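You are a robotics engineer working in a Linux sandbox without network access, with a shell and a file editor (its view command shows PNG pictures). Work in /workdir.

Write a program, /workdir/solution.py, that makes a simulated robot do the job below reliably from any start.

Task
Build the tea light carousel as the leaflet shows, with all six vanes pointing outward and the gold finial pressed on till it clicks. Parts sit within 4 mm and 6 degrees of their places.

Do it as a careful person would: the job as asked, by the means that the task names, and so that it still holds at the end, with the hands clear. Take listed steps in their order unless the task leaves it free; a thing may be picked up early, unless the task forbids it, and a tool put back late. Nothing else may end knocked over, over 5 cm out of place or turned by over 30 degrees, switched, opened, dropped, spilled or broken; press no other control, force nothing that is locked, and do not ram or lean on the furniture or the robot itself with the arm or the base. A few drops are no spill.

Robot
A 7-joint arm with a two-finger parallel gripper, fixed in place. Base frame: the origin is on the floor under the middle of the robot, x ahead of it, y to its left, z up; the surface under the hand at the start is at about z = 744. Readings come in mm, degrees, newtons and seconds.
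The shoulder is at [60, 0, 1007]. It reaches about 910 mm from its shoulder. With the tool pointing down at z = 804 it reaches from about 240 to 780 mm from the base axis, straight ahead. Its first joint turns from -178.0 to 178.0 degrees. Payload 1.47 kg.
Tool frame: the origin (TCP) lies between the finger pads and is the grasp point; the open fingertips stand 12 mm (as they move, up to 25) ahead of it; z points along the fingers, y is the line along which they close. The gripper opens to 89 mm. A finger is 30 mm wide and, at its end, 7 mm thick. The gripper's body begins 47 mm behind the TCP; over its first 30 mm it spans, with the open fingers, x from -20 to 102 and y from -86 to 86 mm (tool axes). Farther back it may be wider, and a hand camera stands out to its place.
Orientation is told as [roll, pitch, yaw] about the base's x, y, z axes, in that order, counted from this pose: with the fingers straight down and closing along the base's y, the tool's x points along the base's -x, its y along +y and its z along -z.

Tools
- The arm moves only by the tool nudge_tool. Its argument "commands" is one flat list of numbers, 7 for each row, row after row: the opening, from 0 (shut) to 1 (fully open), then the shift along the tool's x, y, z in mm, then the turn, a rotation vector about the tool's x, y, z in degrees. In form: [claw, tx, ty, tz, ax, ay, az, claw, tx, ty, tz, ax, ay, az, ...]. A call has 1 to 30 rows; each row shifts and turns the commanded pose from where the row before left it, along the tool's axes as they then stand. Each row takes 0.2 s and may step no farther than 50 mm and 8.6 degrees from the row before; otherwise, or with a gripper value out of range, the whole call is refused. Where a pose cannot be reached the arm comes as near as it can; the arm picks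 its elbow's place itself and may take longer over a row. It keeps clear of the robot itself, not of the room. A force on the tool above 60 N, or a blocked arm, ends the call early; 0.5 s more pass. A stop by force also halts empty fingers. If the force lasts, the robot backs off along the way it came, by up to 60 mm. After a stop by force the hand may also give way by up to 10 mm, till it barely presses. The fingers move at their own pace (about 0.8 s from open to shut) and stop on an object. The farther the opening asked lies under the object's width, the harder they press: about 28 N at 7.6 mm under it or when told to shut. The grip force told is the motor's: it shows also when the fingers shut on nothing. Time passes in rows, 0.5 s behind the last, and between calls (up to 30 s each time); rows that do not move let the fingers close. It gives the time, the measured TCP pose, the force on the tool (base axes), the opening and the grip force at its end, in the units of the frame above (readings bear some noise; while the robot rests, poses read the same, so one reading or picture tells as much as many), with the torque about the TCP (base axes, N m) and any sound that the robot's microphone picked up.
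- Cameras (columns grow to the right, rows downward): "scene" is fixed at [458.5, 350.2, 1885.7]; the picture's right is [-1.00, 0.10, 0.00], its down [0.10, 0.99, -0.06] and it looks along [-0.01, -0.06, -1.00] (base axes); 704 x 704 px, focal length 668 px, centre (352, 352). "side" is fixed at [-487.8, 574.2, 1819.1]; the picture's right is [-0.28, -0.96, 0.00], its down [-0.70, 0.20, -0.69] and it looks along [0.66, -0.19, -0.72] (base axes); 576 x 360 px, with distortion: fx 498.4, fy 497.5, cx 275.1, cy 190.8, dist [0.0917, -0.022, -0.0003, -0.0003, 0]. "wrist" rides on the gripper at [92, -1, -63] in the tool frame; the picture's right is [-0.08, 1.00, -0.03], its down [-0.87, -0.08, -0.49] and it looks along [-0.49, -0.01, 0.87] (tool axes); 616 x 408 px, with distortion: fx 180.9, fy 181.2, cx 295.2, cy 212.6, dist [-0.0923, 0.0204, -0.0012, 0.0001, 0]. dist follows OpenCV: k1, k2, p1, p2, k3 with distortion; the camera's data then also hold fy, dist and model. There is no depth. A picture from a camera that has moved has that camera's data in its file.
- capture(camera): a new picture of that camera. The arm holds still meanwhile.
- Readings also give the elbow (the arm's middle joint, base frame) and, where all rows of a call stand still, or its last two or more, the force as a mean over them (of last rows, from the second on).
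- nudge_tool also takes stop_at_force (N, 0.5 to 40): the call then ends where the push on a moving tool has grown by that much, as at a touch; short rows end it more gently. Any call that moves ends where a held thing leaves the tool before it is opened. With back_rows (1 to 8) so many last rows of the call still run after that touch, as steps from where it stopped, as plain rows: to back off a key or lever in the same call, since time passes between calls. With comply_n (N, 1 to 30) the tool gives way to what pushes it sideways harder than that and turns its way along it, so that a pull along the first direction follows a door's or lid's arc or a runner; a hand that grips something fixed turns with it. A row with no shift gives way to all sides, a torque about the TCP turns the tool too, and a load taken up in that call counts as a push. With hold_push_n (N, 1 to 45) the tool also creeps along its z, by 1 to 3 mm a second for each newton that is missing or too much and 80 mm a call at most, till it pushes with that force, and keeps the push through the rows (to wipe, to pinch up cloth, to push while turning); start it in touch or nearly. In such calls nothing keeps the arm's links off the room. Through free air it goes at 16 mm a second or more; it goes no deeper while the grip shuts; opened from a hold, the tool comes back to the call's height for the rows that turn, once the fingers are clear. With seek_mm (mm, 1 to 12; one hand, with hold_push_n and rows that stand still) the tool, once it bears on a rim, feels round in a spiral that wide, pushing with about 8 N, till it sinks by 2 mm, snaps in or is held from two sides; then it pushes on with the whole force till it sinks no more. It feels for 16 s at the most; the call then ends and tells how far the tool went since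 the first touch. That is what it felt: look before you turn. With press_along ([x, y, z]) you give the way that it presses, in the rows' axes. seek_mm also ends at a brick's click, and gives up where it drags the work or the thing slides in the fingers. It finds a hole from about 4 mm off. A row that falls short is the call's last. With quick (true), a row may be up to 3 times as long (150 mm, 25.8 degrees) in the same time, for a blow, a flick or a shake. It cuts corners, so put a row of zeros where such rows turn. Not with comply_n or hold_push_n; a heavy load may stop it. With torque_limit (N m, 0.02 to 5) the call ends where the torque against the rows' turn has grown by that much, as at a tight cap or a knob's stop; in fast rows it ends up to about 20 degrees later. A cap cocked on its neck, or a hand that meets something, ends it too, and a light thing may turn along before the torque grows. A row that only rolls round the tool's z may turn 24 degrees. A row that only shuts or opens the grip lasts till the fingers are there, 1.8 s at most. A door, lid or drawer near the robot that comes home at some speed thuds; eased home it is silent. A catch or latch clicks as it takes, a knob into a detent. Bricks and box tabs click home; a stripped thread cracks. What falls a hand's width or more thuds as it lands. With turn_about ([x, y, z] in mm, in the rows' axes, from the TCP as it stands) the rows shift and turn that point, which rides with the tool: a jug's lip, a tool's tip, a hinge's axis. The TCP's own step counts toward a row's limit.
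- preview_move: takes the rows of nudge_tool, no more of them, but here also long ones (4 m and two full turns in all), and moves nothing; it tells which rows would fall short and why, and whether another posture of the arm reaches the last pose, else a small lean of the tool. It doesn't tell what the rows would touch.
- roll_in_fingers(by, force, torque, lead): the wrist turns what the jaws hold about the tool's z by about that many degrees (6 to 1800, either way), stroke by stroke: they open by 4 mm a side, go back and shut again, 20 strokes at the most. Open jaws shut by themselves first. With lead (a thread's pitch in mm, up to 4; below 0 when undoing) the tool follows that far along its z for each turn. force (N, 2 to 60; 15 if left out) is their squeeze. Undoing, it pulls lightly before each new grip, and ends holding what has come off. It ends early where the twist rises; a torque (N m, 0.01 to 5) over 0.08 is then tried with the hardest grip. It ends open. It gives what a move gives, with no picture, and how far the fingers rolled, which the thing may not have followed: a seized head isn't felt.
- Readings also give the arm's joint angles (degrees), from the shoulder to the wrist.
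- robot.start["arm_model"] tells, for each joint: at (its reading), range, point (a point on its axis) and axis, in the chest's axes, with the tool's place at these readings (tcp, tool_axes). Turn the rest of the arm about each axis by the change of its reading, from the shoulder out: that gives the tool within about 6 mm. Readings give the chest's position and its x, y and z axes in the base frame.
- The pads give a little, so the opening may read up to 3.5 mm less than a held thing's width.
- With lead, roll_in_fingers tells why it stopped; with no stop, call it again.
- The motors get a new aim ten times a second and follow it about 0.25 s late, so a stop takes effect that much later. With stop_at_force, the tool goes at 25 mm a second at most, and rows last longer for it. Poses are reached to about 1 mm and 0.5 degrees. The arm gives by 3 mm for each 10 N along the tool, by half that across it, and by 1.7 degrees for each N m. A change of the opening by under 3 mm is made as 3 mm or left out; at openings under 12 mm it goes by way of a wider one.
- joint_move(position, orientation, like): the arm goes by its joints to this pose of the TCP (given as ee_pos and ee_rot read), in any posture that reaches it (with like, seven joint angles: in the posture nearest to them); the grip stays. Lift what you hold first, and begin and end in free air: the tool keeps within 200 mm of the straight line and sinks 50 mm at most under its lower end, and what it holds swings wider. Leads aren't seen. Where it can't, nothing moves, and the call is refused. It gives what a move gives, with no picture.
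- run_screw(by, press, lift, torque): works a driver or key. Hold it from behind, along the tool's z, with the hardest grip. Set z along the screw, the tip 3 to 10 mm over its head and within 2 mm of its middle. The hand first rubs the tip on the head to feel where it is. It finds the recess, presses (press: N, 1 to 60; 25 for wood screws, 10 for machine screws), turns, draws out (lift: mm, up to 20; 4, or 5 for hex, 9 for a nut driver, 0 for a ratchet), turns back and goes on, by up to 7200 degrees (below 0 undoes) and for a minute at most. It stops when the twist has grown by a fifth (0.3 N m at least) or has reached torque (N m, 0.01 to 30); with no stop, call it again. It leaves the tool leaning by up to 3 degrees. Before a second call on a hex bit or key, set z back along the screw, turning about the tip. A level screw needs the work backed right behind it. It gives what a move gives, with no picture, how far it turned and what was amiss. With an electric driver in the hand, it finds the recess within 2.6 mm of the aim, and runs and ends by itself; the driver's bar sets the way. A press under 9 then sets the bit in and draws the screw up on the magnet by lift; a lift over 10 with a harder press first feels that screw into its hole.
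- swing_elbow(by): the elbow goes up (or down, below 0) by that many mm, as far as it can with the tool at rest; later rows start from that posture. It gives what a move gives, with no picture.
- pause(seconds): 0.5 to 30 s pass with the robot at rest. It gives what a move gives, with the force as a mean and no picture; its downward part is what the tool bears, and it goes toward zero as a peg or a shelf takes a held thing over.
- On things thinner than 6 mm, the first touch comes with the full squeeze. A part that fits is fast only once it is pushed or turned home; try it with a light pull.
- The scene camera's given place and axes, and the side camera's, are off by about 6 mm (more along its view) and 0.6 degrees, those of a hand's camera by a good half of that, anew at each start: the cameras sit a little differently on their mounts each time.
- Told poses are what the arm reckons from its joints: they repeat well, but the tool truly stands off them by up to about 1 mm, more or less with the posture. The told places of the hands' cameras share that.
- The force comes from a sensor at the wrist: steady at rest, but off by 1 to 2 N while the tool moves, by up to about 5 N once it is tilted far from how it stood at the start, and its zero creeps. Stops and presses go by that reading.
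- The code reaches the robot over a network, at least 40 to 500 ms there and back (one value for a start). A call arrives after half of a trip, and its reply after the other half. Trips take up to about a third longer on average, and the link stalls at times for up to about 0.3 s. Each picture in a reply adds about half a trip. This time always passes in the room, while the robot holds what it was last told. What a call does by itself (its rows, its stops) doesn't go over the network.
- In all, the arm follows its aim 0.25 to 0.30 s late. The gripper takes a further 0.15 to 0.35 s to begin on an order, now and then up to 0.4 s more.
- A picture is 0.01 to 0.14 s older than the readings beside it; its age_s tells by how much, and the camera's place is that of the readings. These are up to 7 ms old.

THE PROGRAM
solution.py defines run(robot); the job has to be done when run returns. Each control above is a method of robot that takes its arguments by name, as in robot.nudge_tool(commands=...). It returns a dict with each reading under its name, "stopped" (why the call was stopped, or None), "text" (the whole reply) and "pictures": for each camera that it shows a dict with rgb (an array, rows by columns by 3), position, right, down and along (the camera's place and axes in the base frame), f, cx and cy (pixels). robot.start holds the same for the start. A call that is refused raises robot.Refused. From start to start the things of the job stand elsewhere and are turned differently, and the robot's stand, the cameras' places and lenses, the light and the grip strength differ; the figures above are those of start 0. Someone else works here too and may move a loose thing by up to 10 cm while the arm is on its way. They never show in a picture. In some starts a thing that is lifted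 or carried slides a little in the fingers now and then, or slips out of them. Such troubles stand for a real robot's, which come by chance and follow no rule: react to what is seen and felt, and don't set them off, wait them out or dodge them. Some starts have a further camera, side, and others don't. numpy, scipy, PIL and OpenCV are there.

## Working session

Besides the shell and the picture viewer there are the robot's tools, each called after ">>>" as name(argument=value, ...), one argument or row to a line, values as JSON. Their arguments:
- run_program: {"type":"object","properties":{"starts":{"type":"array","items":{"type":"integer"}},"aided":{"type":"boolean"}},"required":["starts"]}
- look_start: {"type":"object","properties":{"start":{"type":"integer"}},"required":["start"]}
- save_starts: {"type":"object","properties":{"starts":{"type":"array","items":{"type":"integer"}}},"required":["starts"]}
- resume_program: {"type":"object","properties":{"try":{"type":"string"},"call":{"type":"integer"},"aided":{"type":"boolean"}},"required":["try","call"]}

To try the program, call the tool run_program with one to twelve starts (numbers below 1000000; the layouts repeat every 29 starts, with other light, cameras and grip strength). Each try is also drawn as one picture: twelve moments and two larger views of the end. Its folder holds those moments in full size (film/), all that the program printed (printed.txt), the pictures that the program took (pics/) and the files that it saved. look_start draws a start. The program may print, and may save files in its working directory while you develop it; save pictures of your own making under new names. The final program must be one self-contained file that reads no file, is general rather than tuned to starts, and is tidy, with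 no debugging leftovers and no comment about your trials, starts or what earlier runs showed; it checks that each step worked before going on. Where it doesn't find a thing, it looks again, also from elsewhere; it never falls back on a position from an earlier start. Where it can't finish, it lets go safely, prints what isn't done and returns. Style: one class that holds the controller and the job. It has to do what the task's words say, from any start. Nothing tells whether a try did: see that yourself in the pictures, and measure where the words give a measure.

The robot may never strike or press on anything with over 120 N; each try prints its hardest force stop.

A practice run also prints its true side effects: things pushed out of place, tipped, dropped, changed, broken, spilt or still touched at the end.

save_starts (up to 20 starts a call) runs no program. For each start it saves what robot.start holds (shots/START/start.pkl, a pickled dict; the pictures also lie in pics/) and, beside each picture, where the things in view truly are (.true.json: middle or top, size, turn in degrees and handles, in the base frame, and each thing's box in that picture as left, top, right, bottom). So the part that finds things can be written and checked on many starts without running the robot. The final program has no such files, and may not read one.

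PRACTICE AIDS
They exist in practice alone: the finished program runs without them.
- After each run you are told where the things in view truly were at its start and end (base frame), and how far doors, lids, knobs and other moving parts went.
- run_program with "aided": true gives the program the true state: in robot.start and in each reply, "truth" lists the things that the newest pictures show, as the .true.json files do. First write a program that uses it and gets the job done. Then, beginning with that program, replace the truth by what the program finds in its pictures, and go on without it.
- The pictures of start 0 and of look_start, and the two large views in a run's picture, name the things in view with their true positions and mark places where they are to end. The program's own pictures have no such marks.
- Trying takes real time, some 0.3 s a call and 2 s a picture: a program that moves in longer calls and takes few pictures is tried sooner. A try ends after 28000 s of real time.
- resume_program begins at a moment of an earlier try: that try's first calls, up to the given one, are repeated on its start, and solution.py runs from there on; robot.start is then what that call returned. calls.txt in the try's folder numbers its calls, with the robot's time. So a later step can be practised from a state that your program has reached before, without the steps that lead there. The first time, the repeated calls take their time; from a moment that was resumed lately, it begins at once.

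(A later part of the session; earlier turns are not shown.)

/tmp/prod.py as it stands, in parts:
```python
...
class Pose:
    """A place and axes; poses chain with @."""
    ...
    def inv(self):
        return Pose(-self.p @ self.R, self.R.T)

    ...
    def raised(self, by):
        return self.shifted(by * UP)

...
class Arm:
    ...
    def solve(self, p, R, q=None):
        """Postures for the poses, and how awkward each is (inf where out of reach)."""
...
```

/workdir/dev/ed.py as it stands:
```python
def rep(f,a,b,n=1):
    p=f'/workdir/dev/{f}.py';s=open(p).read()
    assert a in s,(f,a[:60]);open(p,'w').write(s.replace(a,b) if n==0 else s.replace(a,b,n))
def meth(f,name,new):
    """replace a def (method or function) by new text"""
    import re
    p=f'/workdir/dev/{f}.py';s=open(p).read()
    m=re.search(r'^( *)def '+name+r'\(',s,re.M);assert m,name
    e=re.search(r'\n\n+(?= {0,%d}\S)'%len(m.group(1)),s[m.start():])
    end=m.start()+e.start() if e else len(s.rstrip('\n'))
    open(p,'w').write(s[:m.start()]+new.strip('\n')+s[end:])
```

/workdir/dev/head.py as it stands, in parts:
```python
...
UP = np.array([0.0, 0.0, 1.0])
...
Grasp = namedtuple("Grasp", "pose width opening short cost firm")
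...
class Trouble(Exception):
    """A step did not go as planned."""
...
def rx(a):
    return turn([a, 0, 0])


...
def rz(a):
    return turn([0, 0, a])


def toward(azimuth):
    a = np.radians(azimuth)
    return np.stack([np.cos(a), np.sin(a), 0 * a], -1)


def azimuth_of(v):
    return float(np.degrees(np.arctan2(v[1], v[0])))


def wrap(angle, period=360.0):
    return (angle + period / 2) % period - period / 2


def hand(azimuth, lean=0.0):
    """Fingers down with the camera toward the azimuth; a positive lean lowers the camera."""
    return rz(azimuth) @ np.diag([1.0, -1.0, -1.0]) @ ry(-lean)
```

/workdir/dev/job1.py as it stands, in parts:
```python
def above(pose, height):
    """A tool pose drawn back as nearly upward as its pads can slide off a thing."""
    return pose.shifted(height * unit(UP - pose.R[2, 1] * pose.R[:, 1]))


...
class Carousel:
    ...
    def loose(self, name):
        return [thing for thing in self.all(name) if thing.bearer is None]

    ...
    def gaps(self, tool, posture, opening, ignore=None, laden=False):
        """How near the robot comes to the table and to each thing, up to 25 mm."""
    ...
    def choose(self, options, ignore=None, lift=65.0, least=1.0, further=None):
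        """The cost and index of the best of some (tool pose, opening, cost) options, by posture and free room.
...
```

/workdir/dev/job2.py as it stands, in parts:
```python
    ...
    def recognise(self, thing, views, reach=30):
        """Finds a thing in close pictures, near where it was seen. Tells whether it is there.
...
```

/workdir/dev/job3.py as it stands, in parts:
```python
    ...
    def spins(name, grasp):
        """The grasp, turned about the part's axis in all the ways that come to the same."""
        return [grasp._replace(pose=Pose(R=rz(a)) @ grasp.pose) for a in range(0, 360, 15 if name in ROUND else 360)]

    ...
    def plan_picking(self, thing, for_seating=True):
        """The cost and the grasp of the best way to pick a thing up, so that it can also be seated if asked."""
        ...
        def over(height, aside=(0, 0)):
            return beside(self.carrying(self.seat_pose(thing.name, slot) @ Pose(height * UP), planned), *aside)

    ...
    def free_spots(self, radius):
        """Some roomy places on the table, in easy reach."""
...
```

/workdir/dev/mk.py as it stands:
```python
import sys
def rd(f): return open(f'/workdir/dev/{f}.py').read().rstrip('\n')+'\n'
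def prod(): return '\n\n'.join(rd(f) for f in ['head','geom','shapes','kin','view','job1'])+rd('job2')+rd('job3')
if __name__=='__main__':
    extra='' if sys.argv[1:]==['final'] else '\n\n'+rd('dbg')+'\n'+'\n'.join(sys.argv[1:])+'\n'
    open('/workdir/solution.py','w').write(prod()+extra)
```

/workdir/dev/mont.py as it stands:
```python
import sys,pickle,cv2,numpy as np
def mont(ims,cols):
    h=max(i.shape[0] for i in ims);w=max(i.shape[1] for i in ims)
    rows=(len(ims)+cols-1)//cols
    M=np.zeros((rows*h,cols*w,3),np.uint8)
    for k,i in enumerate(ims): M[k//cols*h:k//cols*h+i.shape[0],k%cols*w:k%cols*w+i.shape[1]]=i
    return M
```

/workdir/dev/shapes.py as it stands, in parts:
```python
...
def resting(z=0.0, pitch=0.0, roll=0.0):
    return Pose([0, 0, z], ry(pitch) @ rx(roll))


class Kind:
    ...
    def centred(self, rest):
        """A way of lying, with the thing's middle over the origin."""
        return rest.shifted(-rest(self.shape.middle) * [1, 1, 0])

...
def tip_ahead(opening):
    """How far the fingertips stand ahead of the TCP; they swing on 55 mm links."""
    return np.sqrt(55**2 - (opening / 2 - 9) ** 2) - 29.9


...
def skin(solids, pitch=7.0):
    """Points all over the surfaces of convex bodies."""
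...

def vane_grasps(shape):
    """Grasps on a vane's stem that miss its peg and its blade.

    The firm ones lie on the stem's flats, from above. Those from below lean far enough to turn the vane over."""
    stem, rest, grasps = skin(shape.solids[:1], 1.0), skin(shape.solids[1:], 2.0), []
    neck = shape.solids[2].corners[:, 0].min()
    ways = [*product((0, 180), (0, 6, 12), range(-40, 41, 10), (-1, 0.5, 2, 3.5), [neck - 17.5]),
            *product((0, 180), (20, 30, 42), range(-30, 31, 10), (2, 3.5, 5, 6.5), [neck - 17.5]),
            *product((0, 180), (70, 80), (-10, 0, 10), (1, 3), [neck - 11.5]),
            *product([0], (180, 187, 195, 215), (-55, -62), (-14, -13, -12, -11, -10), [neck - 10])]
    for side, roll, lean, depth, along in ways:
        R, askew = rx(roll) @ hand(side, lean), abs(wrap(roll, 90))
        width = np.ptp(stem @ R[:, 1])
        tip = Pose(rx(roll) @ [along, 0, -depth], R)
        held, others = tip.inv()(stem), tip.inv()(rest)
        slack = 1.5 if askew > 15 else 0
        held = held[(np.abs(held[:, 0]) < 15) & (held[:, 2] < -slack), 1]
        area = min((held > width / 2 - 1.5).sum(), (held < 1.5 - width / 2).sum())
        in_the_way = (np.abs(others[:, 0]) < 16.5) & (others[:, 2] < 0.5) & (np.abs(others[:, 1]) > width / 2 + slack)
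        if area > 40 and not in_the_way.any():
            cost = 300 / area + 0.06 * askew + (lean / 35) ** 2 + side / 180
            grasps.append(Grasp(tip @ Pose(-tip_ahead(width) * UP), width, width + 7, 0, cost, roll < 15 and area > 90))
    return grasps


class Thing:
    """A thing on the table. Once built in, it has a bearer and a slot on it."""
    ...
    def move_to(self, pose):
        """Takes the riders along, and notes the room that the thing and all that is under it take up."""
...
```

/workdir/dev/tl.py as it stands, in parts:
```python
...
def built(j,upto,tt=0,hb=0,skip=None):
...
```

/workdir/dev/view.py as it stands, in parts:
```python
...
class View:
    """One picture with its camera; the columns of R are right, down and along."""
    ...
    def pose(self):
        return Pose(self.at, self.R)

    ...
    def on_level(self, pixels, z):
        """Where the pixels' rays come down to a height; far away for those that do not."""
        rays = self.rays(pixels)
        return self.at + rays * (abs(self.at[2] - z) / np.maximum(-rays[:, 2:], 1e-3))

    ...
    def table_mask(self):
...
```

```bash
cd /workdir && cat dev/job3.py
```

```text
    # ---- Planning ----

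    @cached_property
    def grasps_of_vanes(self):
        return vane_grasps(self.kinds["vane"].shape)

    def grasps(self, name, pose):
        return self.grasps_of_vanes if name == "vane" else round_grasps(name, self.scale, pose.R[2, 2] < 0.7)

    def seat_pose(self, name, slot):
        seat = STEPS[name]
        turned = Pose(R=rz(360 * slot / self.kinds[name].count))
        return self.the(seat.bearer).pose @ turned @ Pose(self.scale * np.array([seat.orbit, 0, seat.height]))

    def free_slots(self, name):
        return sorted(set(range(self.kinds[name].count)) - {thing.slot for thing in self.all(name)})

    @staticmethod
    def spins(name, grasp):
        """The grasp, turned about the part's axis in all the ways that come to the same."""
        return [grasp._replace(pose=Pose(R=rz(a)) @ grasp.pose) for a in range(0, 360, 15 if name in ROUND else 360)]

    def plan_placing(self, name, grasp, least=1.0):
        """The cost, slot and tool pose of the best way to seat a part held by that grasp.

        Far slots go first, while there is room, and no peg of the turntable is left on the far side."""
        ways, options = [], []
        for slot, spun in product(self.free_slots(name), self.spins(name, grasp)):
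            seat = self.seat_pose(name, slot)
            pose, outward = seat.raised(grasp.short) @ spun.pose, unit(seat.p - self.arm.shoulder)
            cost = -(seat.p - self.the(STEPS[name].bearer).pose.p) @ (outward * [1, 1, 0]) / 10
            if name == "turntable":
                cost = (wrap(azimuth_of((pose @ grasp.pose.inv()).R[:, 0]) - azimuth_of(outward) - 45, 90) / 12) ** 2
            ways.append((slot, pose))
            options.append((pose, grasp.width + RELEASE, cost))
        cost, index = self.choose(options, lift=STEPS[name].depth * self.scale + 40, least=least)
        return (cost, *ways[index]) if index is not None else (cost, None, None)

    def plan_picking(self, thing, for_seating=True):
        """The cost and the grasp of the best way to pick a thing up, so that it can also be seated if asked."""
        grasps = [grasp for grasp in self.grasps(thing.name, thing.pose) if grasp.firm or not for_seating]
        ways = [(number, spun) for number, grasp in enumerate(grasps) for spun in self.spins(thing.name, grasp)]
        poses = [thing.pose @ grasp.pose for _, grasp in ways]
        costs = [grasp.cost + apart(pose, self.tool)[1] / 300 for pose, (_, grasp) in zip(poses, ways)]

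        @lru_cache(maxsize=None)
        def placing(number):
            return self.plan_placing(thing.name, grasps[number])[0] if for_seating else 0

        cost, index = self.choose([(pose, grasp.opening, cost) for pose, (_, grasp), cost in zip(poses, ways, costs)],
                                  thing, further=lambda index: placing(ways[index][0]))
        return cost, None if index is None else ways[index][1]

    # ---- Handling ----

    def approach(self, thing, for_seating):
        """Brings the open fingers over a thing and looks at it from two places.

        Gives the grasp (None if there is none), whether it allows seating, and the pictures."""
        views = []
        while True:
            for direct in (True, False) if for_seating else (False,):
                grasp = self.plan_picking(thing, direct)[1]
                if grasp:
                    break
            if grasp:
                over, self.opening = above(thing.pose @ grasp.pose, 65), grasp.opening
                distance, angle = apart(over, self.tool)
            if views and (not grasp or distance < 20 and angle < 8):
                return grasp, direct, views
            if len(views) > 2:
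                self.travel(over)
                return grasp, direct, views
            if not grasp:
                over = self.viewpoint(thing.middle, 190, azimuth_of(thing.middle - self.arm.shoulder), -25)
                if not over:
                    raise Trouble(f"the {thing.name} cannot be reached")
            if not views:
                options = [(beside(over, ahead, across).raised(higher), self.opening, abs(ahead) / 40 + higher / 40)
                           for ahead, across in ((0, 60), (0, -60), (60, 0), (-60, 0)) for higher in (0, 30, 80)]
                index = self.choose(options, lift=0, least=20)[1]
                self.travel(over.raised(40) if index is None else options[index][0])
                views.append(self.look())
            self.travel(over)
            views.append(self.look())
            if not self.recognise(thing, views):
                self.miss(thing)
            self.check_neighbours(thing, views[-1])

    def grip(self, thing, grasp, views):
        """Comes down on a thing, looks once more and shuts the fingers on it."""
        self.glide(above(thing.pose @ grasp.pose, 65), above(thing.pose @ grasp.pose, 20), pace=15)
        views, tilt = views[-2:] + [self.look()], {"vane": 2.5, "spindle": 0.7}.get(thing.name, 0.1)
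        result = fit(views, thing.kind.shape, thing.pose, [2, 2, 0.8, tilt, tilt, 2], self.blockers(thing))
        if result.supports[-1] < 0.2:
            self.miss(thing)
        thing.move_to(result.pose)
        pose = thing.pose @ grasp.pose
        if not self.feel((above(pose, 16), 4), (above(pose, 4), 4), (pose, 1.5)):
            if apart(pose, self.tool)[0] > 3.5:
                raise Trouble(f"the fingers met something on their way to the {thing.name}")
        self.set_fingers(grasp.width - 4.5 if thing.name == "tea light" else 0)
        if not max(-7, -0.5 * grasp.width) < self.width - grasp.width < 3.5 or self.reply["grip_force"] < 3:
            self.set_fingers(grasp.opening)
            raise Trouble(f"the fingers missed the {thing.name}")

    def pick(self, thing, grasp, views):
        self.grip(thing, grasp, views)
        self.held, self.grasp, self.in_hand, self.hold = thing, grasp, self.tool.inv() @ thing.pose, None
        self.look_at_hold()
        if thing.name == "spindle" and thing.pose.R[2, 2] > 0.9:
            self.feel((self.aim.shifted((SPINDLE_FOOT + 3) * thing.pose.R[:, 2]), 4), force=15)
        self.glide(self.aim.raised(45), pace=6)

    def let_go(self, opening, rise):
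        self.held = None
        self.set_fingers(opening)
        self.glide(above(self.aim, 15), above(self.aim, rise), pace=12)

    def carrying(self, target, like):
        """The tool pose that brings the held part to a target; a round part stays turned as in the pose like."""
        if self.held.name in ROUND:
            R = target.R.T @ like.R @ self.in_hand.R
            target = target @ Pose(R=rz(azimuth_of([R[0, 0] + R[1, 1], R[1, 0] - R[0, 1]])))
        return target @ self.in_hand.inv()

    def place(self):
        """Seats the held part and checks that it sits there."""
        thing, seat = self.held, STEPS[self.held.name]
        bearer, depth = self.the(seat.bearer), seat.depth * self.scale
        held_as = self.grasp._replace(pose=self.in_hand.inv(), short=self.grasp.short + 1)
        _, slot, planned = self.plan_placing(thing.name, held_as, least=0.1)
        if planned is None:
            raise Trouble(f"there is no room to seat the {thing.name} as it is held")

        def over(height, aside=(0, 0)):
            return beside(self.carrying(self.seat_pose(thing.name, slot) @ Pose(height * UP), planned), *aside)

        self.travel(over(depth + 40))
        for asides in SEARCH:
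            views = []
            for pose in list(self.lookouts(bearer, over(depth + 40))):
                self.glide(over(depth + 40), pose, pace=25)
                views.append(self.look_at_hold())
            self.measure_bearer(bearer, views)
            self.glide(over(depth + 40), over(depth + 20), over(depth + 12), over(depth + 7), pace=25)
            self.measure_bearer(bearer, views + [self.look_at_hold()])
            if any(self.insert(partial(over, aside=aside), depth) for aside in asides):
                break
        else:
            raise Trouble(f"the {thing.name} did not go in")
        seated, left = over(0) @ self.in_hand, (self.tool.p - over(0).p)[2]
        self.let_go(self.grasp.width + RELEASE, depth + 40)
        self.check_seat(thing, seated, left)

    def insert(self, over, depth):
        """Lowers the held part by feel, slowly at the mouth and at the bottom. Tells whether it went in."""
        def left():
            return (self.tool.p - over(0).p)[2]

        end = self.grasp.short or -2
        legs = [(over(depth + 3), 2), (over(max(depth - 5, end)), 1.2)]
        if depth > end + 15:
            legs.append((over(end + 6), 5))
        if not self.feel(*legs, (over(end), 1.5)) and end + 4.5 < left() < depth - 2:
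            self.feel((over(end), 1.5), force=9)
        enough = 3 if self.held.name == "vane" else max(0.62 * depth, min(depth - 10, 25), self.grasp.short + 2)
        if left() < enough:
            return True
        self.glide(self.aim.raised(3), over(depth + 4), pace=8)
        return False

    def check_seat(self, thing, seated, left):
        """Looks whether a part that was let go so far above its seat now sits there; if not, it stays a loose one."""
        view, blockers = self.look(), self.blockers(thing)
        fits = [fit([view], thing.kind.shape, seated.raised(height), [1, 1, 0.7, 1.5, 1.5, 3], blockers)
                for height in np.arange(0, max(left, 0) + 2, 3)]
        result = best((each.support - 0.01 * (each.pose.p - seated.p)[2], each) for each in fits)[1]
        thing.move_to(result.pose)
        self.report("  seat", result.support, (seated.inv() @ result.pose).p, turn_of(seated.R.T @ result.pose.R))
        if result.support > 0.3:
            self.count_as_built(thing)

    def count_as_built(self, thing):
        """Counts a part as built in if it sits in a free slot. Tells whether it does."""
        proud = 0.75 * STEPS["finial"].depth if thing.name == "finial" else 3.2
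        for slot in self.free_slots(thing.name):
            seat = self.seat_pose(thing.name, slot)
            if thing.name in ROUND:
                seat = seat @ Pose(R=rz(azimuth_of(seat.R.T @ thing.pose.R[:, 0])))
            off = seat.inv()(thing.pose.p)
            if np.hypot(*off[:2]) < 4 and abs(off[2]) < proud and apart(seat, thing.pose)[1] < 6:
                thing.move_to(seat)
                thing.bearer, thing.slot = self.the(STEPS[thing.name].bearer), slot
                thing.bearer.riders.append(thing)
                return True
        return False

    def free_spots(self, radius):
        """Some roomy places on the table, in easy reach."""
        scored = []
        for azimuth, distance in product(range(-110, 111, 4), range(340, 601, 30)):
            spot = (self.arm.shoulder + distance * toward(azimuth)) * [1, 1, 0] + self.level * UP
            room = min(self.inside_table(spot) - 20, *(thing.distance(spot[None], np.zeros(1), radius + 70)
                                                       for thing in self.things if thing is not self.held))
            if room > radius + 12:
                scored.append((abs(distance - 480) / 6 + np.linalg.norm(spot - self.tool.p) / 25 - room, spot))
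        spots = []
        for _, spot in sorted(scored, key=lambda each: each[0]):
            if all(np.linalg.norm(spot - other) > 60 for other in spots):
                spots.append(spot)
        return spots[:5]

    def put_down(self):
        """Lays the held part on a free spot, turned so that it is easy to pick up firmly.

        A vane that is held from below is stood on its blade's end, from where it tips onto its peg."""
        thing, kind = self.held, self.held.kind
        if thing.name == "vane":
            rests = kind.rests[:2] + [resting(0, pitch, -30) for pitch in (35, 42, 50, 58, 66)]
            rests = [rest.raised(-rest(kind.shape.corners)[:, 2].min()) for rest in rests]
        else:
            rests = sorted((rest for rest in kind.rests if rest.p[2] < 25), key=lambda rest: -rest.R[2, 2] * thing.pose.R[2, 2])
        firm = min((grasp for grasp in self.grasps(thing.name, rests[0]) if grasp.firm), key=lambda grasp: grasp.cost)
        firm = min(self.spins(thing.name, firm), key=lambda grasp: (rests[0] @ grasp.pose).R[2, 2])
        places = [Pose(spot, rz(yaw)) for spot in self.free_spots(kind.shape.radius) for yaw in range(0, 360, 15)]
        later = [place @ kind.centred(rests[0]) @ firm.pose for place in places]
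        for rest in rests if places else ():
            costs = 2 * self.arm.solve([pose.p for pose in later], [pose.R for pose in later])[1] + np.arange(len(later)) / 100
            held_as = min(self.spins(thing.name, self.grasp._replace(pose=self.in_hand.inv())),
                          key=lambda grasp: (rest @ grasp.pose).R[2, 2])
            poses = [place @ kind.centred(rest) @ held_as.pose for place in places]
            opening = self.grasp.opening if rest.p[2] < 25 else 45
            index = self.choose([(pose.raised(2), opening, cost) for pose, cost in zip(poses, costs)])[1]
            if index is not None:
                break
        else:
            raise Trouble(f"there is no room to put the {thing.name} down")
        self.travel(poses[index].raised(65))
        self.feel((poses[index].raised(10), 5), (poses[index], 1.5), force=3)
        thing.move_to(places[index] @ kind.centred(rest if rest.p[2] < 25 else rests[0]))
        self.let_go(opening, 65)

    def drag_clear(self, thing):
        """Draws a hemmed-in part into the open, under a light push of the shut fingertips."""
        points = thing.pose(thing.kind.shape.edges[::3, 0])

        def room(shift):
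            gaps = [other.distance(points + shift, np.zeros(len(points)), 45) for other in self.things if other is not thing]
            reach = np.hypot(*(thing.middle + shift - self.arm.shoulder)[:2])
            return min(self.inside_table(thing.middle + shift), *gaps) - abs(reach - 480) / 5

        way = max(toward(np.arange(0, 360, 15)), key=lambda way: sum(room(by * way) for by in (12, 30, 50)))
        middle = thing.pose(max(thing.kind.shape.solids, key=lambda solid: solid.radius).middle)
        middle[2] = max(middle[2], self.level + 3)
        poses = [Pose(middle + 15 * np.sin(np.radians(abs(lean))) * UP, hand(azimuth, lean)) @ Pose(-tip_ahead(0) * UP)
                 for azimuth in range(0, 360, 20) for lean in (0, -15, -30)]

        def at_the_end(index):
            return self.choose([(poses[index].shifted(50 * way), 0, 0)], thing)[0]

        index = self.choose([(pose, 0, 20 * (1 + pose.R[2, 2])) for pose in poses], thing, further=at_the_end)[1]
        if index is None:
            raise Trouble(f"the {thing.name} cannot be reached")
        self.opening = 0
        self.travel(poses[index].raised(65))
        if self.feel((poses[index].raised(18), 5), (poses[index].raised(-4), 1.5), force=3):
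            raise Trouble(f"the fingers missed the {thing.name}")
        self.follow([self.aim] * 3 + between(self.aim, self.aim.shifted(50 * way), 3), hold_push_n=3,
                    press_along=(-UP @ self.aim.R).tolist())
        self.glide(self.aim.raised(65), pace=12)
        self.things.remove(thing)
        self.survey([thing.name])

    def press_finial(self):
        """Presses the finial's ball with the shut fingertips, harder and harder, until it clicks."""
        finial = self.the("finial")
        ball = finial.pose([0, 0, (FINIAL_TOP - BALL_RADIUS) * self.scale])
        outward = azimuth_of(ball - self.arm.shoulder)
        options = []
        for turned, lean in product(range(0, 360, 15), (0, 8, -8)):
            pose = Pose(ball, hand(outward + turned, lean)) @ Pose(-(tip_ahead(0) + BALL_RADIUS * self.scale) * UP)
            options.append((pose, 0, abs(wrap(turned, 180)) / 20 + abs(lean) / 4 + apart(pose, self.tool)[1] / 200))
        index = self.choose(options, finial)[1]
        if index is None:
            raise Trouble("the finial cannot be reached")
        pose, self.opening = options[index][0], 0
        self.travel(pose.raised(35))
        if self.feel((pose.raised(5), 5), (pose.raised(-6), 1.2), force=3):
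            raise Trouble("the finial is not on the hub")
        for force in (10, 18, 26, 34, 40, 45):
            if not self.clicked:
                self.follow([self.aim] * 6, hold_push_n=force, press_along=(-UP @ self.aim.R).tolist())
        self.follow([self.aim.raised(by) for by in (10, 20, 30, 45, 45, 45)])
        self.aim = self.tool
        if not self.clicked:
            raise Trouble("the finial did not click")

    def turn_bearer(self, name):
        """Turns the turntable or the hub by one of its riders, so that a free slot comes within reach."""
        bearer = self.the(STEPS[name].bearer)
        free = self.seat_pose(name, self.free_slots(name)[0]).p - bearer.pose.p
        angle = np.copysign(50, wrap(azimuth_of(free) - azimuth_of(bearer.pose.p - self.arm.shoulder)))
        rider = self.nearest([thing for thing in bearer.riders if thing.name == name])
        grasp, _, views = self.approach(rider, False)
        if not grasp:
            raise Trouble(f"the {bearer.name} cannot be turned")
        self.grip(rider, grasp, views)
        hold = bearer.pose.inv() @ self.aim
        self.follow([bearer.pose @ Pose(R=rz(a)) @ hold for a in np.linspace(0, angle, 20)], stop_at_force=8)
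        bearer.move_to(self.aim @ hold.inv())
        self.let_go(grasp.width + RELEASE, 65)

    # ---- The job ----

    def nearest(self, things):
        return min(things, key=lambda thing: np.linalg.norm(thing.middle - self.arm.shoulder))

    def within_reach(self, name):
        """Whether a free slot can be reached with one of the usual grasps."""
        grasps = sorted((grasp for grasp in self.grasps(name, Pose()) if grasp.firm), key=lambda grasp: grasp.cost)
        return any(np.isfinite(self.plan_placing(name, grasp)[0]) for grasp in grasps[:20])

    def build_in(self, name):
        """Brings one part of that name nearer to its place. One that lies on the carousel goes first."""
        if len(self.all(name)) < self.kinds[name].count and self.failures < 2 or not self.loose(name):
            raise Trouble(f"a {name} was not found")
        base = self.the("base")
        loose = sorted(self.loose(name), key=lambda thing: np.linalg.norm(thing.middle - self.arm.shoulder))
        astray = [thing for thing in loose if np.hypot(*(thing.middle - base.middle)[:2]) < base.kind.shape.radius]
        if name in ("tree", "vane") and not astray and len(loose) < len(self.all(name)) and not self.within_reach(name):
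            return self.turn_bearer(name)
        thing = astray[0] if astray else loose[max(self.failures - 1, 0) % len(loose)]
        grasp, direct, views = self.approach(thing, True)
        if self.count_as_built(thing):
            return
        if not grasp:
            return self.drag_clear(thing)
        self.pick(thing, grasp, views)
        return self.place() if direct else self.put_down()

    def next_step(self):
        """The words for the first step that is not done, and its action."""
        if not self.calibrated:
            return "finding the base", self.prepare
        for name in STEPS:
            if self.free_slots(name):
                return f"{name} ({len(self.free_slots(name))} to go)", partial(self.build_in, name)
            if name == "finial" and not self.clicked:
                return "pressing the finial on", self.press_finial
        return None

    def prepare(self):
        self.things = []
        self.survey(("leaflet", "base", "block", "spindle"))
        self.calibrate()
        self.calibrated, self.things = True, self.all("base")
        self.survey(self.kinds)

    def recover(self):
        """Draws the hand back, puts down what it holds and looks at the table afresh."""
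        with suppress(Trouble):
            self.feel((above(self.aim, 50), 5), force=12)
        if self.held:
            with suppress(Trouble):
                self.put_down()
        if self.calibrated:
            with suppress(Trouble):
                self.survey([name for name in STEPS if self.free_slots(name)][:1])

    def run(self):
        tries, failures = Counter(), Counter()
        while step := self.next_step():
            words, action = step
            tries[words] += 1
            self.failures = failures[words]
            if tries[words] > TRIES:
                print(f"Not done: {words} and the steps after it.")
                break
            try:
                action()
            except Trouble as trouble:
                print(f"{words}: {trouble}.")
                self.failures = failures[words] = failures[words] + 1
                self.recover()
        self.opening = FULL_OPENING
        with suppress(Trouble):
            self.travel(self.parking_places()[0])
```

```bash
cd /workdir && cat dev/tl.py dev/q dev/w dev/x dev/p; ls runs
```

```text
import sys,pickle,json
sys.path.insert(0,'/workdir/dev')
from mont import mont
import mk
open('/tmp/prod.py','w').write(mk.prod());exec(compile(mk.prod(),'/tmp/prod.py','exec'))
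np.set_printoptions(suppress=True,precision=2,linewidth=200)
def rect(v,o,a,b,ra,rb,k=4,grid=10,gain=1):
    A,Bb=np.meshgrid(np.arange(ra[0],ra[1],1/k),np.arange(rb[1],rb[0],-1/k))
    px=v.project(o+A[...,None]*a+Bb[...,None]*b).astype(np.float32)
    im=cv2.remap(v.rgb,px[...,0],px[...,1],cv2.INTER_CUBIC)
    im=(255*(np.clip(im,0,255)/255)**gain).astype(np.uint8)[:,:,::-1].copy()
    for x in range(int(np.ceil(ra[0]/grid))*grid,ra[1],grid):
        for y in range(int(np.ceil(rb[0]/grid))*grid,rb[1],grid):
            cv2.circle(im,(int((x-ra[0])*k),int((rb[1]-y)*k)),1,(255,255,0) if x and y else (255,0,255),-1)
    st=grid*int(np.ceil(35/(grid*k)))
    for x in range(int(np.ceil(ra[0]/st))*st,ra[1],st): cv2.putText(im,str(x),(int((x-ra[0])*k)-8,im.shape[0]-3),0,0.35,(0,255,255))
    for y in range(int(np.ceil(rb[0]/st))*st,rb[1],st): cv2.putText(im,str(y),(0,int((rb[1]-y)*k)+4),0,0.35,(0,255,255))
    return im
def V(d): return View(list(d['pictures'].values())[0])
import glob
exec(open('/workdir/dev/dbg.py').read())
class Run:
    def __init__(s,n):
        s.d=sorted(glob.glob('/workdir/runs/%03d_start%s'%(n if isinstance(n,tuple) else (n,'*'))))[-1];s.L={}
        with open(s.d+'/log.pkl','rb') as f:
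            try:
                while 1: e=pickle.load(f);s.L[e['n']]=e
            except EOFError: pass
        s.start=pickle.load(open(s.d+'/start.pkl','rb'));s.n=0
        s.files=[f for f in sorted(glob.glob(s.d+'/pics/*.png'),key=lambda f:int(f.split('/')[-1].split('_')[0]))][-len(s.L):]
    def at(s,n,when='before',cls=None):
        e=s.L[n];j=(cls or Dbg)(s);j.restore(e[when]);s.n=n
        f=f"{s.d}/pics/{n:03d}_{e['cam']}.png"
        if not os.path.exists(f) or np.abs(np.array(json.load(open(f[:-3]+'json'))['position'])-e['pic']['position']).max()>0.11: f=s.files[list(s.L).index(n)]
        v=View(dict(e['pic'],rgb=cv2.imread(f)[:,:,::-1]));told=v.pose
        v=v.moved(v.pose@U(e['before']['mounts'][e['cam']]));v.told=told;v.robot=[(gripper_shape(round(j.width)),j.tool)]
        return j,v
def overlay(v,items,c,half,size=460,gain=0.8):
    k=size/(2*half);c=np.array(c,float);M=np.array([[k,0,size/2-k*c[0]],[0,k,size/2-k*c[1]]])
    im=cv2.warpAffine(v.rgb,M,(size,size),flags=cv2.INTER_CUBIC);im=(255*(np.clip(im,0,255)/255)**gain).astype(np.uint8)[:,:,::-1].copy()
    for i,(sh,p) in enumerate(items):
        for q in (v.project(p(sh.edges[sh.seen_edges(p,v,items[:i]+items[i+1:]),0]))@M[:,:2].T+M[:,2]).round().astype(int):
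            if (q>=0).all() and (q<size-1).all(): im[q[1],q[0]:q[0]+2]=(255,255,0)
    return im
def show(r,ns,size=400,cols=4,when='after',what=None,mm=None):
    R=Run(r);ims=[]
    for n in ns:
        j,v=R.at(n,when);items=[(t.kind.shape,j.tool@j.in_hand if t is j.held else t.pose) for t in j.things]+v.robot
        T=[t for t in j.things if t.name==what] if what else j.things
        if R.L[n]['cam']=='scene' and not what: c,half=v.size/2,v.size[0]/2
        else:
            pt=(j.tool@j.in_hand).p if j.held and not what else min(T,key=lambda t:np.linalg.norm(t.middle-j.tool([0,0,50]))).middle
            c,half=v.project(pt),min((mm or 55)*v.pixels_per_mm(pt),300)
        im=overlay(v,items,c,half,size);cv2.putText(im,str(n),(3,14),0,0.5,(0,255,255));ims.append(im)
    cv2.imwrite('/workdir/v/a.png',mont(ims,min(cols,len(ims))))
COL=dict(table=(40,70,40),green=(0,255,0),red=(0,0,255),wood=(255,128,0),brown=(128,0,128),gold=(0,255,255),white=(255,255,255),grey=(90,90,90))
def lab(v): return np.array(list(COL.values()),np.uint8)[np.dstack([v.paints[k] for k in COL]).argmax(2)]
def built(j,upto,tt=0,hb=0,skip=None):
    base=j.the('base');out=azimuth_of(base.pose.p-j.arm.shoulder)
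    for name in STEPS:
        for slot in j.free_slots(name):
            if name==upto and (skip is None or slot==skip): continue
            p=j.seat_pose(name,slot)
            if name in('turntable','hub'): p=Pose(p.p,rz(out+(tt if name=='turntable' else hb)))
            t=Thing(j.kinds[name],p);t.bearer,t.slot=j.the(STEPS[name].bearer),slot;j.things.append(t)
        if name==upto: break
def many(specs,size=400,cols=4):
    """specs: (run,start,n,what,mm[,when])"""
    ims=[]
    for r,st,n,what,mm,*w in specs:
        show((r,st),[n],size,what=what,mm=mm,when=w[0] if w else 'after');ims.append(cv2.imread('/workdir/v/a.png'))
    cv2.imwrite('/workdir/v/a.png',mont(ims,min(cols,len(ims))))
#!/usr/bin/env python3
# short digest of runs: q [run numbers]
import sys,glob,re
ds=sorted(glob.glob('/workdir/runs/%s*'%(sys.argv[1] if sys.argv[1:] else sorted(glob.glob('/workdir/runs/*'))[-1].split('/')[-1][:3])))
for d in ds:
    print('##',d.split('/')[-1]);part=''
    for l in open(d+'/printed.txt'):
        l=re.sub(r' +',' ',l.rstrip());l=re.sub(r'^(\d+) \d+s',r'\1',l);w=l.split()
        if not w: continue
        nums=[float(x) for x in re.findall(r'-?\d+\.?\d*',l)];k=w[1] if len(w)>1 and w[0].isdigit() else w[0]
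        if k=='=====': part=w[2][:4];continue
        if k=='!' and 'touch []' in l: continue
        if k=='sight' and nums[1]>0.55 or k=='fingers' and 'F' in l or k=='survey' and '{}' in l: continue
        if k=='plan' and w[2]=='True': continue
        if k=='recognise' and 'True' in l and nums[1]>0.7 and abs(nums[5])+abs(nums[6])<8: continue
        if k=='feel' and ('True' in l or abs(nums[3])<2.8): continue
        if k=='inhand' and 'False' in l and max(map(abs,nums[1:7]))<2 and (len(nums)<8 or nums[-1]>0.4): continue
        if k=='bearer' and max(map(abs,nums[1:7]))<2.5 and max(nums[9:])>0.5: continue
        if k=='seat' and nums[1]>0.5 and max(map(abs,nums[2:8]))<2: continue
        print(part,l[:170])
#!/usr/bin/env python3
# w run start from to : prints between call numbers
import sys,re,glob
r,s,a,b=sys.argv[1:5];n=0
for l in open(glob.glob(f'/workdir/runs/{int(r):03d}_start{s}')[0]+'/printed.txt'):
    m=re.match(r'(?:  ! )?(\d+) ',l);n=int(m.group(1)) if m else n
    if int(a)<=n<=int(b) and l.strip() and 'touch []' not in l: print(re.sub(r'^(\d+) \d+s',r'\1',re.sub(' +',' ',l.strip()))[:160])
#!/bin/bash
cd /workdir; export OMP_NUM_THREADS=1
python3 -c "exec(open('/workdir/dev/tl.py').read())
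$1"
#!/bin/bash
d=$(ls -d /workdir/runs/${1:-*}* | tail -1); echo $d; grep -v '^ *$' $d/printed.txt
002_start0
003_start4
004_start4
005_start0
006_start4
007_start4
008_start4
009_start4
010_start4
011_start0
011_start4
012_start0
012_start1
012_start2
013_start0
013_start1
013_start3
015_start2
015_start3
015_start5
015_start6
016_start2
```

View /workdir/start0/pics/000_scene.png

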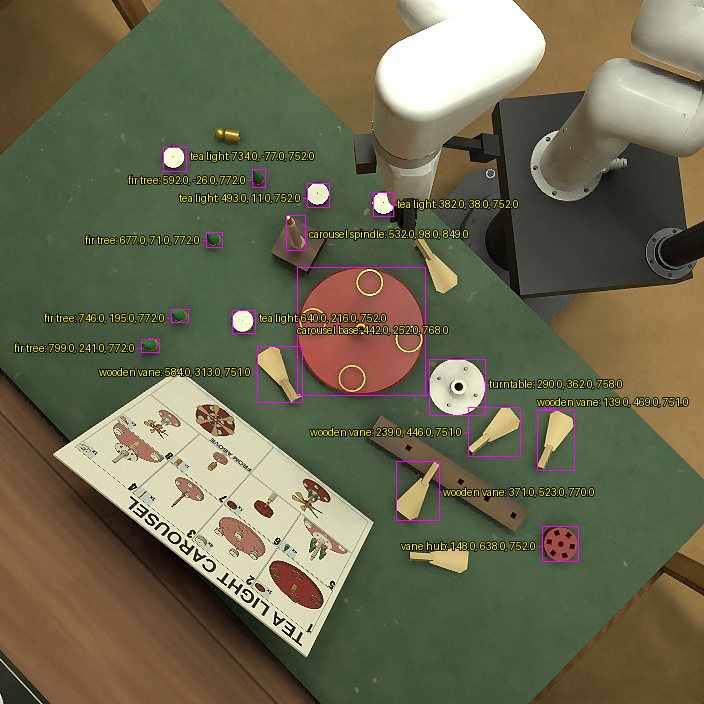

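```bash
cd /workdir && dev/x "
many([(13,1,155,'vane',90),(13,1,157,'vane',90),(15,6,433,'vane',90),(15,6,436,'vane',90)])
for r,n in (((13,1),157),((15,6),436)):
    j,v=Run(r).at(n,'after')
    t=min(j.loose('vane'),key=lambda t:np.linalg.norm(t.middle-j.tool([0,0,50])))
    print(t.pose.p,j.level,Rotation.from_matrix(t.pose.R).as_euler('xyz',degrees=True),np.hypot(*(t.pose.p-j.arm.shoulder)[:2]))
G=j.grasps_of_vanes
print(len(G),sum(g.firm for g in G))
"
```

```text
[ 591.23 -108.11  761.32] 743.1646829767863 [-24.88   8.88 163.43] 542.2406884115068
[664.65 433.55 757.29] 741.7715000055908 [-41.     7.4  -65.33] 743.8837617674825
209 118
```

View /workdir/v/a.png

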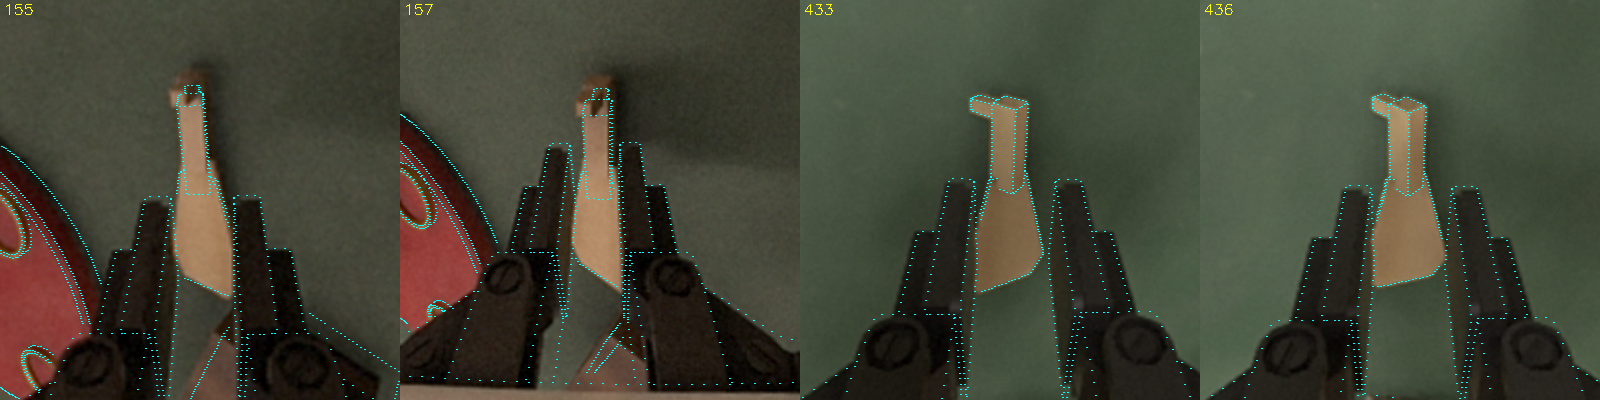

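```bash
cd /workdir && cat > dev/t5.py <<'EOF'
def why(j,t,G=None):
    G=G or j.grasps_of_vanes
    P_=[t.pose@g.pose for g in G];P2=[above(p,65) for p in P_]
    q,a=j.arm.solve([p.p for p in P_],[p.R for p in P_]);q2,a2=j.arm.solve([p.p for p in P2],[p.R for p in P2])
    rows={}
    for g,p,qq,aa,bb in zip(G,P_,q,a,a2):
        if p.R[2,2]>-0.2: continue
        y=g.pose.R[:,1];roll=round(wrap(np.degrees(np.arctan2(y[2],y[1])),180))
        gp=j.gaps(p,qq,g.opening,t)
        rows.setdefault(roll,[]).append((np.isfinite(aa),np.isfinite(bb),round(gp[0],1),round(gp[1:].min(),1)))
    for r,v in rows.items():
        v=np.array(v,float);print(r,len(v),'ik',int(v[:,0].sum()),int((v[:,0]*v[:,1]).sum()),'table ok',int((v[:,2]>1).sum()),v[:,2].max(),'things ok',int((v[:,3]>1).sum()),'all',int(((v[:,2]>1)*(v[:,3]>1)*v[:,0]*v[:,1]).sum()))
EOF
dev/x "
exec(open('dev/t5.py').read())
R=Run((15,6));j,v=R.at(436,'after')
t=min(j.loose('vane'),key=lambda t:np.linalg.norm(t.middle-j.tool([0,0,50])))
why(j,t)
R=Run((13,1));_,v0=R.at(155);j,v=R.at(157,'after')
t=min(j.loose('vane'),key=lambda t:np.linalg.norm(t.middle-j.tool([0,0,50])))
j.recognise(t,[v0,v]);print(t.pose.p-j.level*UP,Rotation.from_matrix(t.pose.R).as_euler('xyz',degrees=True))
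why(j,t)
"
```

```text
0 42 ik 0 0 table ok 20 5.1 things ok 42 all 0
6 42 ik 0 0 table ok 24 6.0 things ok 42 all 0
12 42 ik 0 0 table ok 28 7.0 things ok 42 all 0
20 26 ik 0 0 table ok 14 4.3 things ok 26 all 0
30 16 ik 0 0 table ok 16 6.7 things ok 16 all 0
42 28 ik 0 0 table ok 24 11.0 things ok 26 all 0
70 2 ik 2 2 table ok 0 0.0 things ok 2 all 0
157 0s   recognise vane {} True 0.79 [ 598. -104.  750.] [  6.99   4.23 -11.09] -0.97
[ 598.22 -103.89    7.07] [165.3    0.   167.93]
0 7 ik 0 0 table ok 4 3.0 things ok 7 all 0
7 7 ik 0 0 table ok 7 4.7 things ok 7 all 0
```

```bash
cd /workdir && cat > /tmp/e.py <<'EOF'
exec(open('/workdir/dev/ed.py').read())
meth('shapes','vane_grasps','''
def vane_grasps(shape):
    """Grasps on a vane's stem that miss its peg and its blade.

    The firm ones lie on the stem's flats, from above. From below, only those that lean far can turn the vane over."""
    stem, rest, grasps = skin(shape.solids[:1], 1.0), skin(shape.solids[1:], 2.0), []
    neck = shape.solids[2].corners[:, 0].min()
    ways = [*product((0, 180), (0, 6, 12), range(-40, 41, 10), (-1, 0.5, 2, 3.5), [neck - 17.5]),
            *product((0, 180), (20, 30, 42), range(-30, 31, 10), (2, 3.5, 5, 6.5), [neck - 17.5, neck - 13]),
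            *product((0, 180), (52, 62, 70, 80), range(-20, 21, 10), (1, 2.5, 4, 5.5), [neck - 11.5]),
            *product([0], (180, 187, 195, 215), (-48, -55, -62), (-13, -12, -11, -10, -9, -8), [neck - 10]),
            *product((0, 180), (180, 195, 215), (-20, 0, 20), (-2, 0, 2, 4), [neck - 15])]
    for side, roll, lean, depth, along in ways:
        R, askew = rx(roll) @ hand(side, lean), abs(wrap(roll, 90))
        width = np.ptp(stem @ R[:, 1])
        tip = Pose(rx(roll) @ [along, 0, -depth], R)
        held, others = tip.inv()(stem), tip.inv()(rest)
        slack = 1.5 if askew > 15 else 0
        held = held[(np.abs(held[:, 0]) < 15) & (held[:, 2] < -slack), 1]
        area = min((held > width / 2 - 1.5).sum(), (held < 1.5 - width / 2).sum())
        in_the_way = (np.abs(others[:, 0]) < 16.5) & (others[:, 2] < 0.5) & (np.abs(others[:, 1]) > width / 2 + slack)
        if area > 40 and not in_the_way.any():
            cost = 300 / area + 0.06 * askew + (lean / 35) ** 2 + side / 180 + 20 * (roll > 90 and lean > -45)
            grasps.append(Grasp(tip @ Pose(-tip_ahead(width) * UP), width, width + 7, 0, cost, roll < 15 and area > 90))
    return grasps
''')
meth('job3','put_down','''
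    def ways_to_put_down(self, thing):
        """How a part may be let go on the table and how it then lies, the most useful way first.

        A vane that is held from below is stood on its blade's end, from where it tips onto its peg."""
        rests = [rest for rest in thing.kind.rests if rest.p[2] < 25]
        if thing.name != "vane":
            return [(rest, rest) for rest in sorted(rests, key=lambda rest: -rest.R[2, 2] * thing.pose.R[2, 2])]
        steep = [resting(0, pitch, -30) for pitch in (35, 42, 50, 58, 66, 72)]
        steep = [(pose.raised(-pose(thing.kind.shape.corners)[:, 2].min()), rests[0]) for pose in steep]
        return [(rest, rest) for rest in rests[:2]] + steep + [(rest, rest) for rest in rests[2:]]

    def put_down(self):
        """Lays the held part on a free spot, turned so that it is easy to pick up again."""
        thing, kind = self.held, self.held.kind
        places = [Pose(spot, rz(yaw)) for spot in self.free_spots(kind.shape.radius) for yaw in range(0, 360, 15)]

        def tool_poses(rest, grasp):
            upright = min(self.spins(thing.name, grasp), key=lambda spun: (rest @ spun.pose).R[2, 2])
            return [place @ kind.centred(rest) @ upright.pose for place in places]

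        for offered, rest in self.ways_to_put_down(thing) if places else ():
            easiest = min(self.grasps(thing.name, rest), key=lambda grasp: grasp.cost + 12 * (rest @ grasp.pose).R[2, 2])
            later = tool_poses(rest, easiest)
            costs = 2 * self.arm.solve([pose.p for pose in later], [pose.R for pose in later])[1] + np.arange(len(later)) / 100
            poses = tool_poses(offered, self.grasp._replace(pose=self.in_hand.inv()))
            opening = self.grasp.opening if offered is rest else 45
            index = self.choose([(pose.raised(2), opening, cost) for pose, cost in zip(poses, costs)])[1]
            if index is not None:
                break
        else:
            raise Trouble(f"there is no room to put the {thing.name} down")
        self.travel(poses[index].raised(65))
        self.feel((poses[index].raised(10), 5), (poses[index], 1.5), force=3)
        thing.move_to(places[index] @ kind.centred(rest))
        self.let_go(opening, 65)
''')
EOF
python3 /tmp/e.py; cat >> dev/t5.py <<'EOF'
class Dry(Dbg):
    def travel(s,g): print('   travel',g.p,'z',g.R[:,2]);s.aim=s.tool=g
    def feel(s,*a,**k): return True
    def let_go(s,o,r): print('   let go',o);s.held=None
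def chain(j,t):
    for _ in range(4):
        print('vane',t.pose.p-j.level*UP,Rotation.from_matrix(t.pose.R).as_euler('xyz',degrees=True))
        c,g=j.plan_picking(t,True)
        if g: return
        c,g=j.plan_picking(t,False)
        if not g: return
        y=g.pose.R[:,1];print('   roll',round(wrap(np.degrees(np.arctan2(y[2],y[1])),180)),g.pose.R[:,2])
        j.held,j.grasp,j.in_hand=t,g,g.pose.inv();j.put_down()
def tab(j):
    v=View(j.robot.start['pictures']['scene']);rim=cv2.convexHull(cv2.findNonZero(v.table_mask().astype(np.uint8)))[:,0]
    j.table=v.on_level(rim,j.level)[:,:2].astype(np.float32)
EOF
dev/x "
exec(open('dev/t5.py').read())
R=Run((15,6));j,v=R.at(436,'after',Dry);tab(j);print(len(j.grasps_of_vanes))
t=min(j.loose('vane'),key=lambda t:np.linalg.norm(t.middle-j.tool([0,0,50])))
why(j,t);chain(j,t)
R=Run((13,1));_,v0=R.at(155);j,v=R.at(157,'after',Dry);tab(j)
t=min(j.loose('vane'),key=lambda t:np.linalg.norm(t.middle-j.tool([0,0,50])))
j.recognise(t,[v0,v]);built(j,'vane')
why(j,t);chain(j,t)
"
```

```text
256
0 42 ik 0 0 table ok 20 5.1 things ok 42 all 0
6 42 ik 0 0 table ok 24 6.0 things ok 42 all 0
12 42 ik 0 0 table ok 28 7.0 things ok 42 all 0
20 30 ik 0 0 table ok 14 4.3 things ok 30 all 0
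30 20 ik 0 0 table ok 20 6.7 things ok 20 all 0
42 40 ik 0 0 table ok 36 11.0 things ok 38 all 0
70 12 ik 12 12 table ok 0 0.0 things ok 12 all 0
vane [664.65 433.55  15.52] [-41.     7.4  -65.33]
436 0s   plan True inf cpu 0.0
436 0s   plan False inf cpu 0.1
157 0s   recognise vane {} True 0.79 [ 598. -104.  750.] [  6.99   4.23 -11.09] -0.97
0 18 ik 4 4 table ok 6 3.0 things ok 18 all 0
7 15 ik 0 0 table ok 12 4.8 things ok 15 all 0
vane [ 598.22 -103.89    7.07] [165.3    0.   167.93]
157 0s   plan True inf cpu 0.0
157 0s   plan False inf cpu 0.1
```

```bash
cd /workdir && cat > /tmp/e.py <<'EOF'
exec(open('/workdir/dev/ed.py').read())
rep('shapes','(52, 62, 70, 80), range(-20, 21, 10), (1, 2.5, 4, 5.5), [neck - 11.5]','(52, 62, 70, 80), range(-30, 31, 10), (-2, -0.5, 1, 2.5, 4), [neck - 17.5, neck - 11.5]')
rep('shapes','(-20, 0, 20), (-2, 0, 2, 4), [neck - 15]','(-30, -15, 0, 15, 30), (-6, -4, -2, 0, 2), [neck - 17.5]')
rep('shapes','area > 40','area > 28')
EOF
python3 /tmp/e.py
cat > dev/t6.py <<'EOF'
exec(open('dev/t5.py').read())
R=Run((15,6));j,v=R.at(436,'after',Dry);tab(j);print(len(j.grasps_of_vanes))
t=min(j.loose('vane'),key=lambda t:np.linalg.norm(t.middle-j.tool([0,0,50])))
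why(j,t);chain(j,t)
R=Run((13,1));_,v0=R.at(155);j,v=R.at(157,'after',Dry);tab(j)
t=min(j.loose('vane'),key=lambda t:np.linalg.norm(t.middle-j.tool([0,0,50])))
j.recognise(t,[v0,v]);built(j,'vane')
why(j,t);chain(j,t)
EOF
dev/x "exec(open('dev/t6.py').read())"
```

```text
381
0 42 ik 0 0 table ok 20 5.1 things ok 42 all 0
6 42 ik 0 0 table ok 24 6.0 things ok 42 all 0
12 44 ik 0 0 table ok 30 7.0 things ok 44 all 0
20 34 ik 0 0 table ok 18 5.7 things ok 34 all 0
30 26 ik 0 0 table ok 26 8.2 things ok 26 all 0
42 44 ik 0 0 table ok 40 11.0 things ok 42 all 0
52 28 ik 28 28 table ok 22 7.9 things ok 28 all 22
62 24 ik 24 24 table ok 12 5.1 things ok 24 all 12
70 34 ik 34 34 table ok 0 0.8 things ok 30 all 0
80 6 ik 6 5 table ok 4 3.6 things ok 6 all 3
vane [664.65 433.55  15.52] [-41.     7.4  -65.33]
436 0s   plan True inf cpu 0.0
436 0s   plan False 8.24 az 115 z [ 0.53  0.35 -0.77] gc 4.9 cpu 0.2
   roll 80 [ 0.    0.98 -0.17]
436 0s PUTDOWN
   travel [ 412.26 -295.04  838.85] z [ 0.47  0.63 -0.62]
   let go 19.48265162881505
vane [ 416.78 -269.85   17.38] [-29.  10. -45.]
436 0s   plan True 12.49 az -50 z [-0.56 -0.11 -0.82] gc 2.2 cpu 1.2
157 0s   recognise vane {} True 0.79 [ 598. -104.  750.] [  6.99   4.23 -11.09] -0.97
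0 46 ik 30 30 table ok 26 7.0 things ok 43 all 18
7 17 ik 0 0 table ok 14 5.8 things ok 17 all 0
vane [ 598.22 -103.89    7.07] [165.3    0.   167.93]
157 0s   plan True inf cpu 0.0
157 0s   plan False 24.83 az -12 z [ 0.05  0.25 -0.97] gc 23.4 cpu 0.2
   roll 0 [0. 0. 1.]
157 0s PUTDOWN
   travel [ 612.05 -186.49  841.3 ] z [-0.25  0.07 -0.97]
   let go 16.819740519692946
vane [ 608.89 -171.84    7.07] [ 165.3    0.  -105. ]
157 0s   plan True inf cpu 0.0
157 0s   plan False 10.15 az -97 z [-0.28 -0.69 -0.66] gc 6.5 cpu 0.2
   roll 7 [ 0.74 -0.08  0.66]
157 0s PUTDOWN
   travel [ 577.42 -249.16  886.58] z [ 0.43  0.8  -0.43]
   let go 45
vane [ 564.33 -248.11   18.26] [-29.  10.  45.]
157 0s   plan True 6.45 az 45 z [ 0.24 -0.45 -0.86] gc 1.9 cpu 1.6
```

```bash
cd /workdir && cat > dev/t7.py <<'EOF'
exec(open('dev/t5.py').read())
import io,contextlib
R=Run((13,1));j,v=R.at(157,'after',Dry);tab(j)
j.things=[t for t in j.things if t.name in('base','leaflet','block','rack')];built(j,'vane')
K=j.kinds['vane'];t=Thing(K,Pose());spots=j.free_spots(60);j.things.append(t)
j.report=lambda *a:None
for i,rest in enumerate(K.rests):
    if i==2: continue
    for r in (420,600,740):
        out=''
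        az=azimuth_of(spots[0]-j.arm.shoulder)
        for yaw in range(0,360,30):
            t.move_to(Pose((j.arm.shoulder+r*toward(az))*[1,1,0]+j.level*UP,rz(az+yaw))@K.centred(rest))
            c,g=j.plan_picking(t,False)
            out+=' --' if not g else ' %2.0f'%c
        print(i,r,out)
EOF
dev/x "exec(open('dev/t7.py').read())"; python3 dev/mk.py
```

```text
0 420   3  3  4  5  5  4  3  3  3  3  3  3
0 600   3  3  3  3  4  4  3  4  4  4  3  3
0 740   3  3  3  3  3  4  5  8  8  7  7  5
1 420   4  5  6  6  6  4  4  4  4  4  4  4
1 600   4  4  5  6  5  5  5  7  6  6  6  4
1 740   4  4  4  4  5  5  9  8  7  7  7  8
3 420   4  4  4  4  4  5  5  5  4  4  4  4
3 600   4  4  4  4  4  5  5  5  4  4  4  4
3 740  --  9  9  9 10 13 14 15 -- -- -- --
4 420  16 13 12 11 11 11 11 11 11 13 19 20
4 600  12 12 11 10 14 25 25 25 25 10 10 12
4 740  12 11 10 24 25 28 28 -- -- -- 10 10
5 420  -- -- -- -- -- -- -- -- -- -- -- --
5 600  -- -- -- -- -- -- -- -- -- -- -- --
5 740  -- -- -- -- -- -- -- -- -- -- -- --
```

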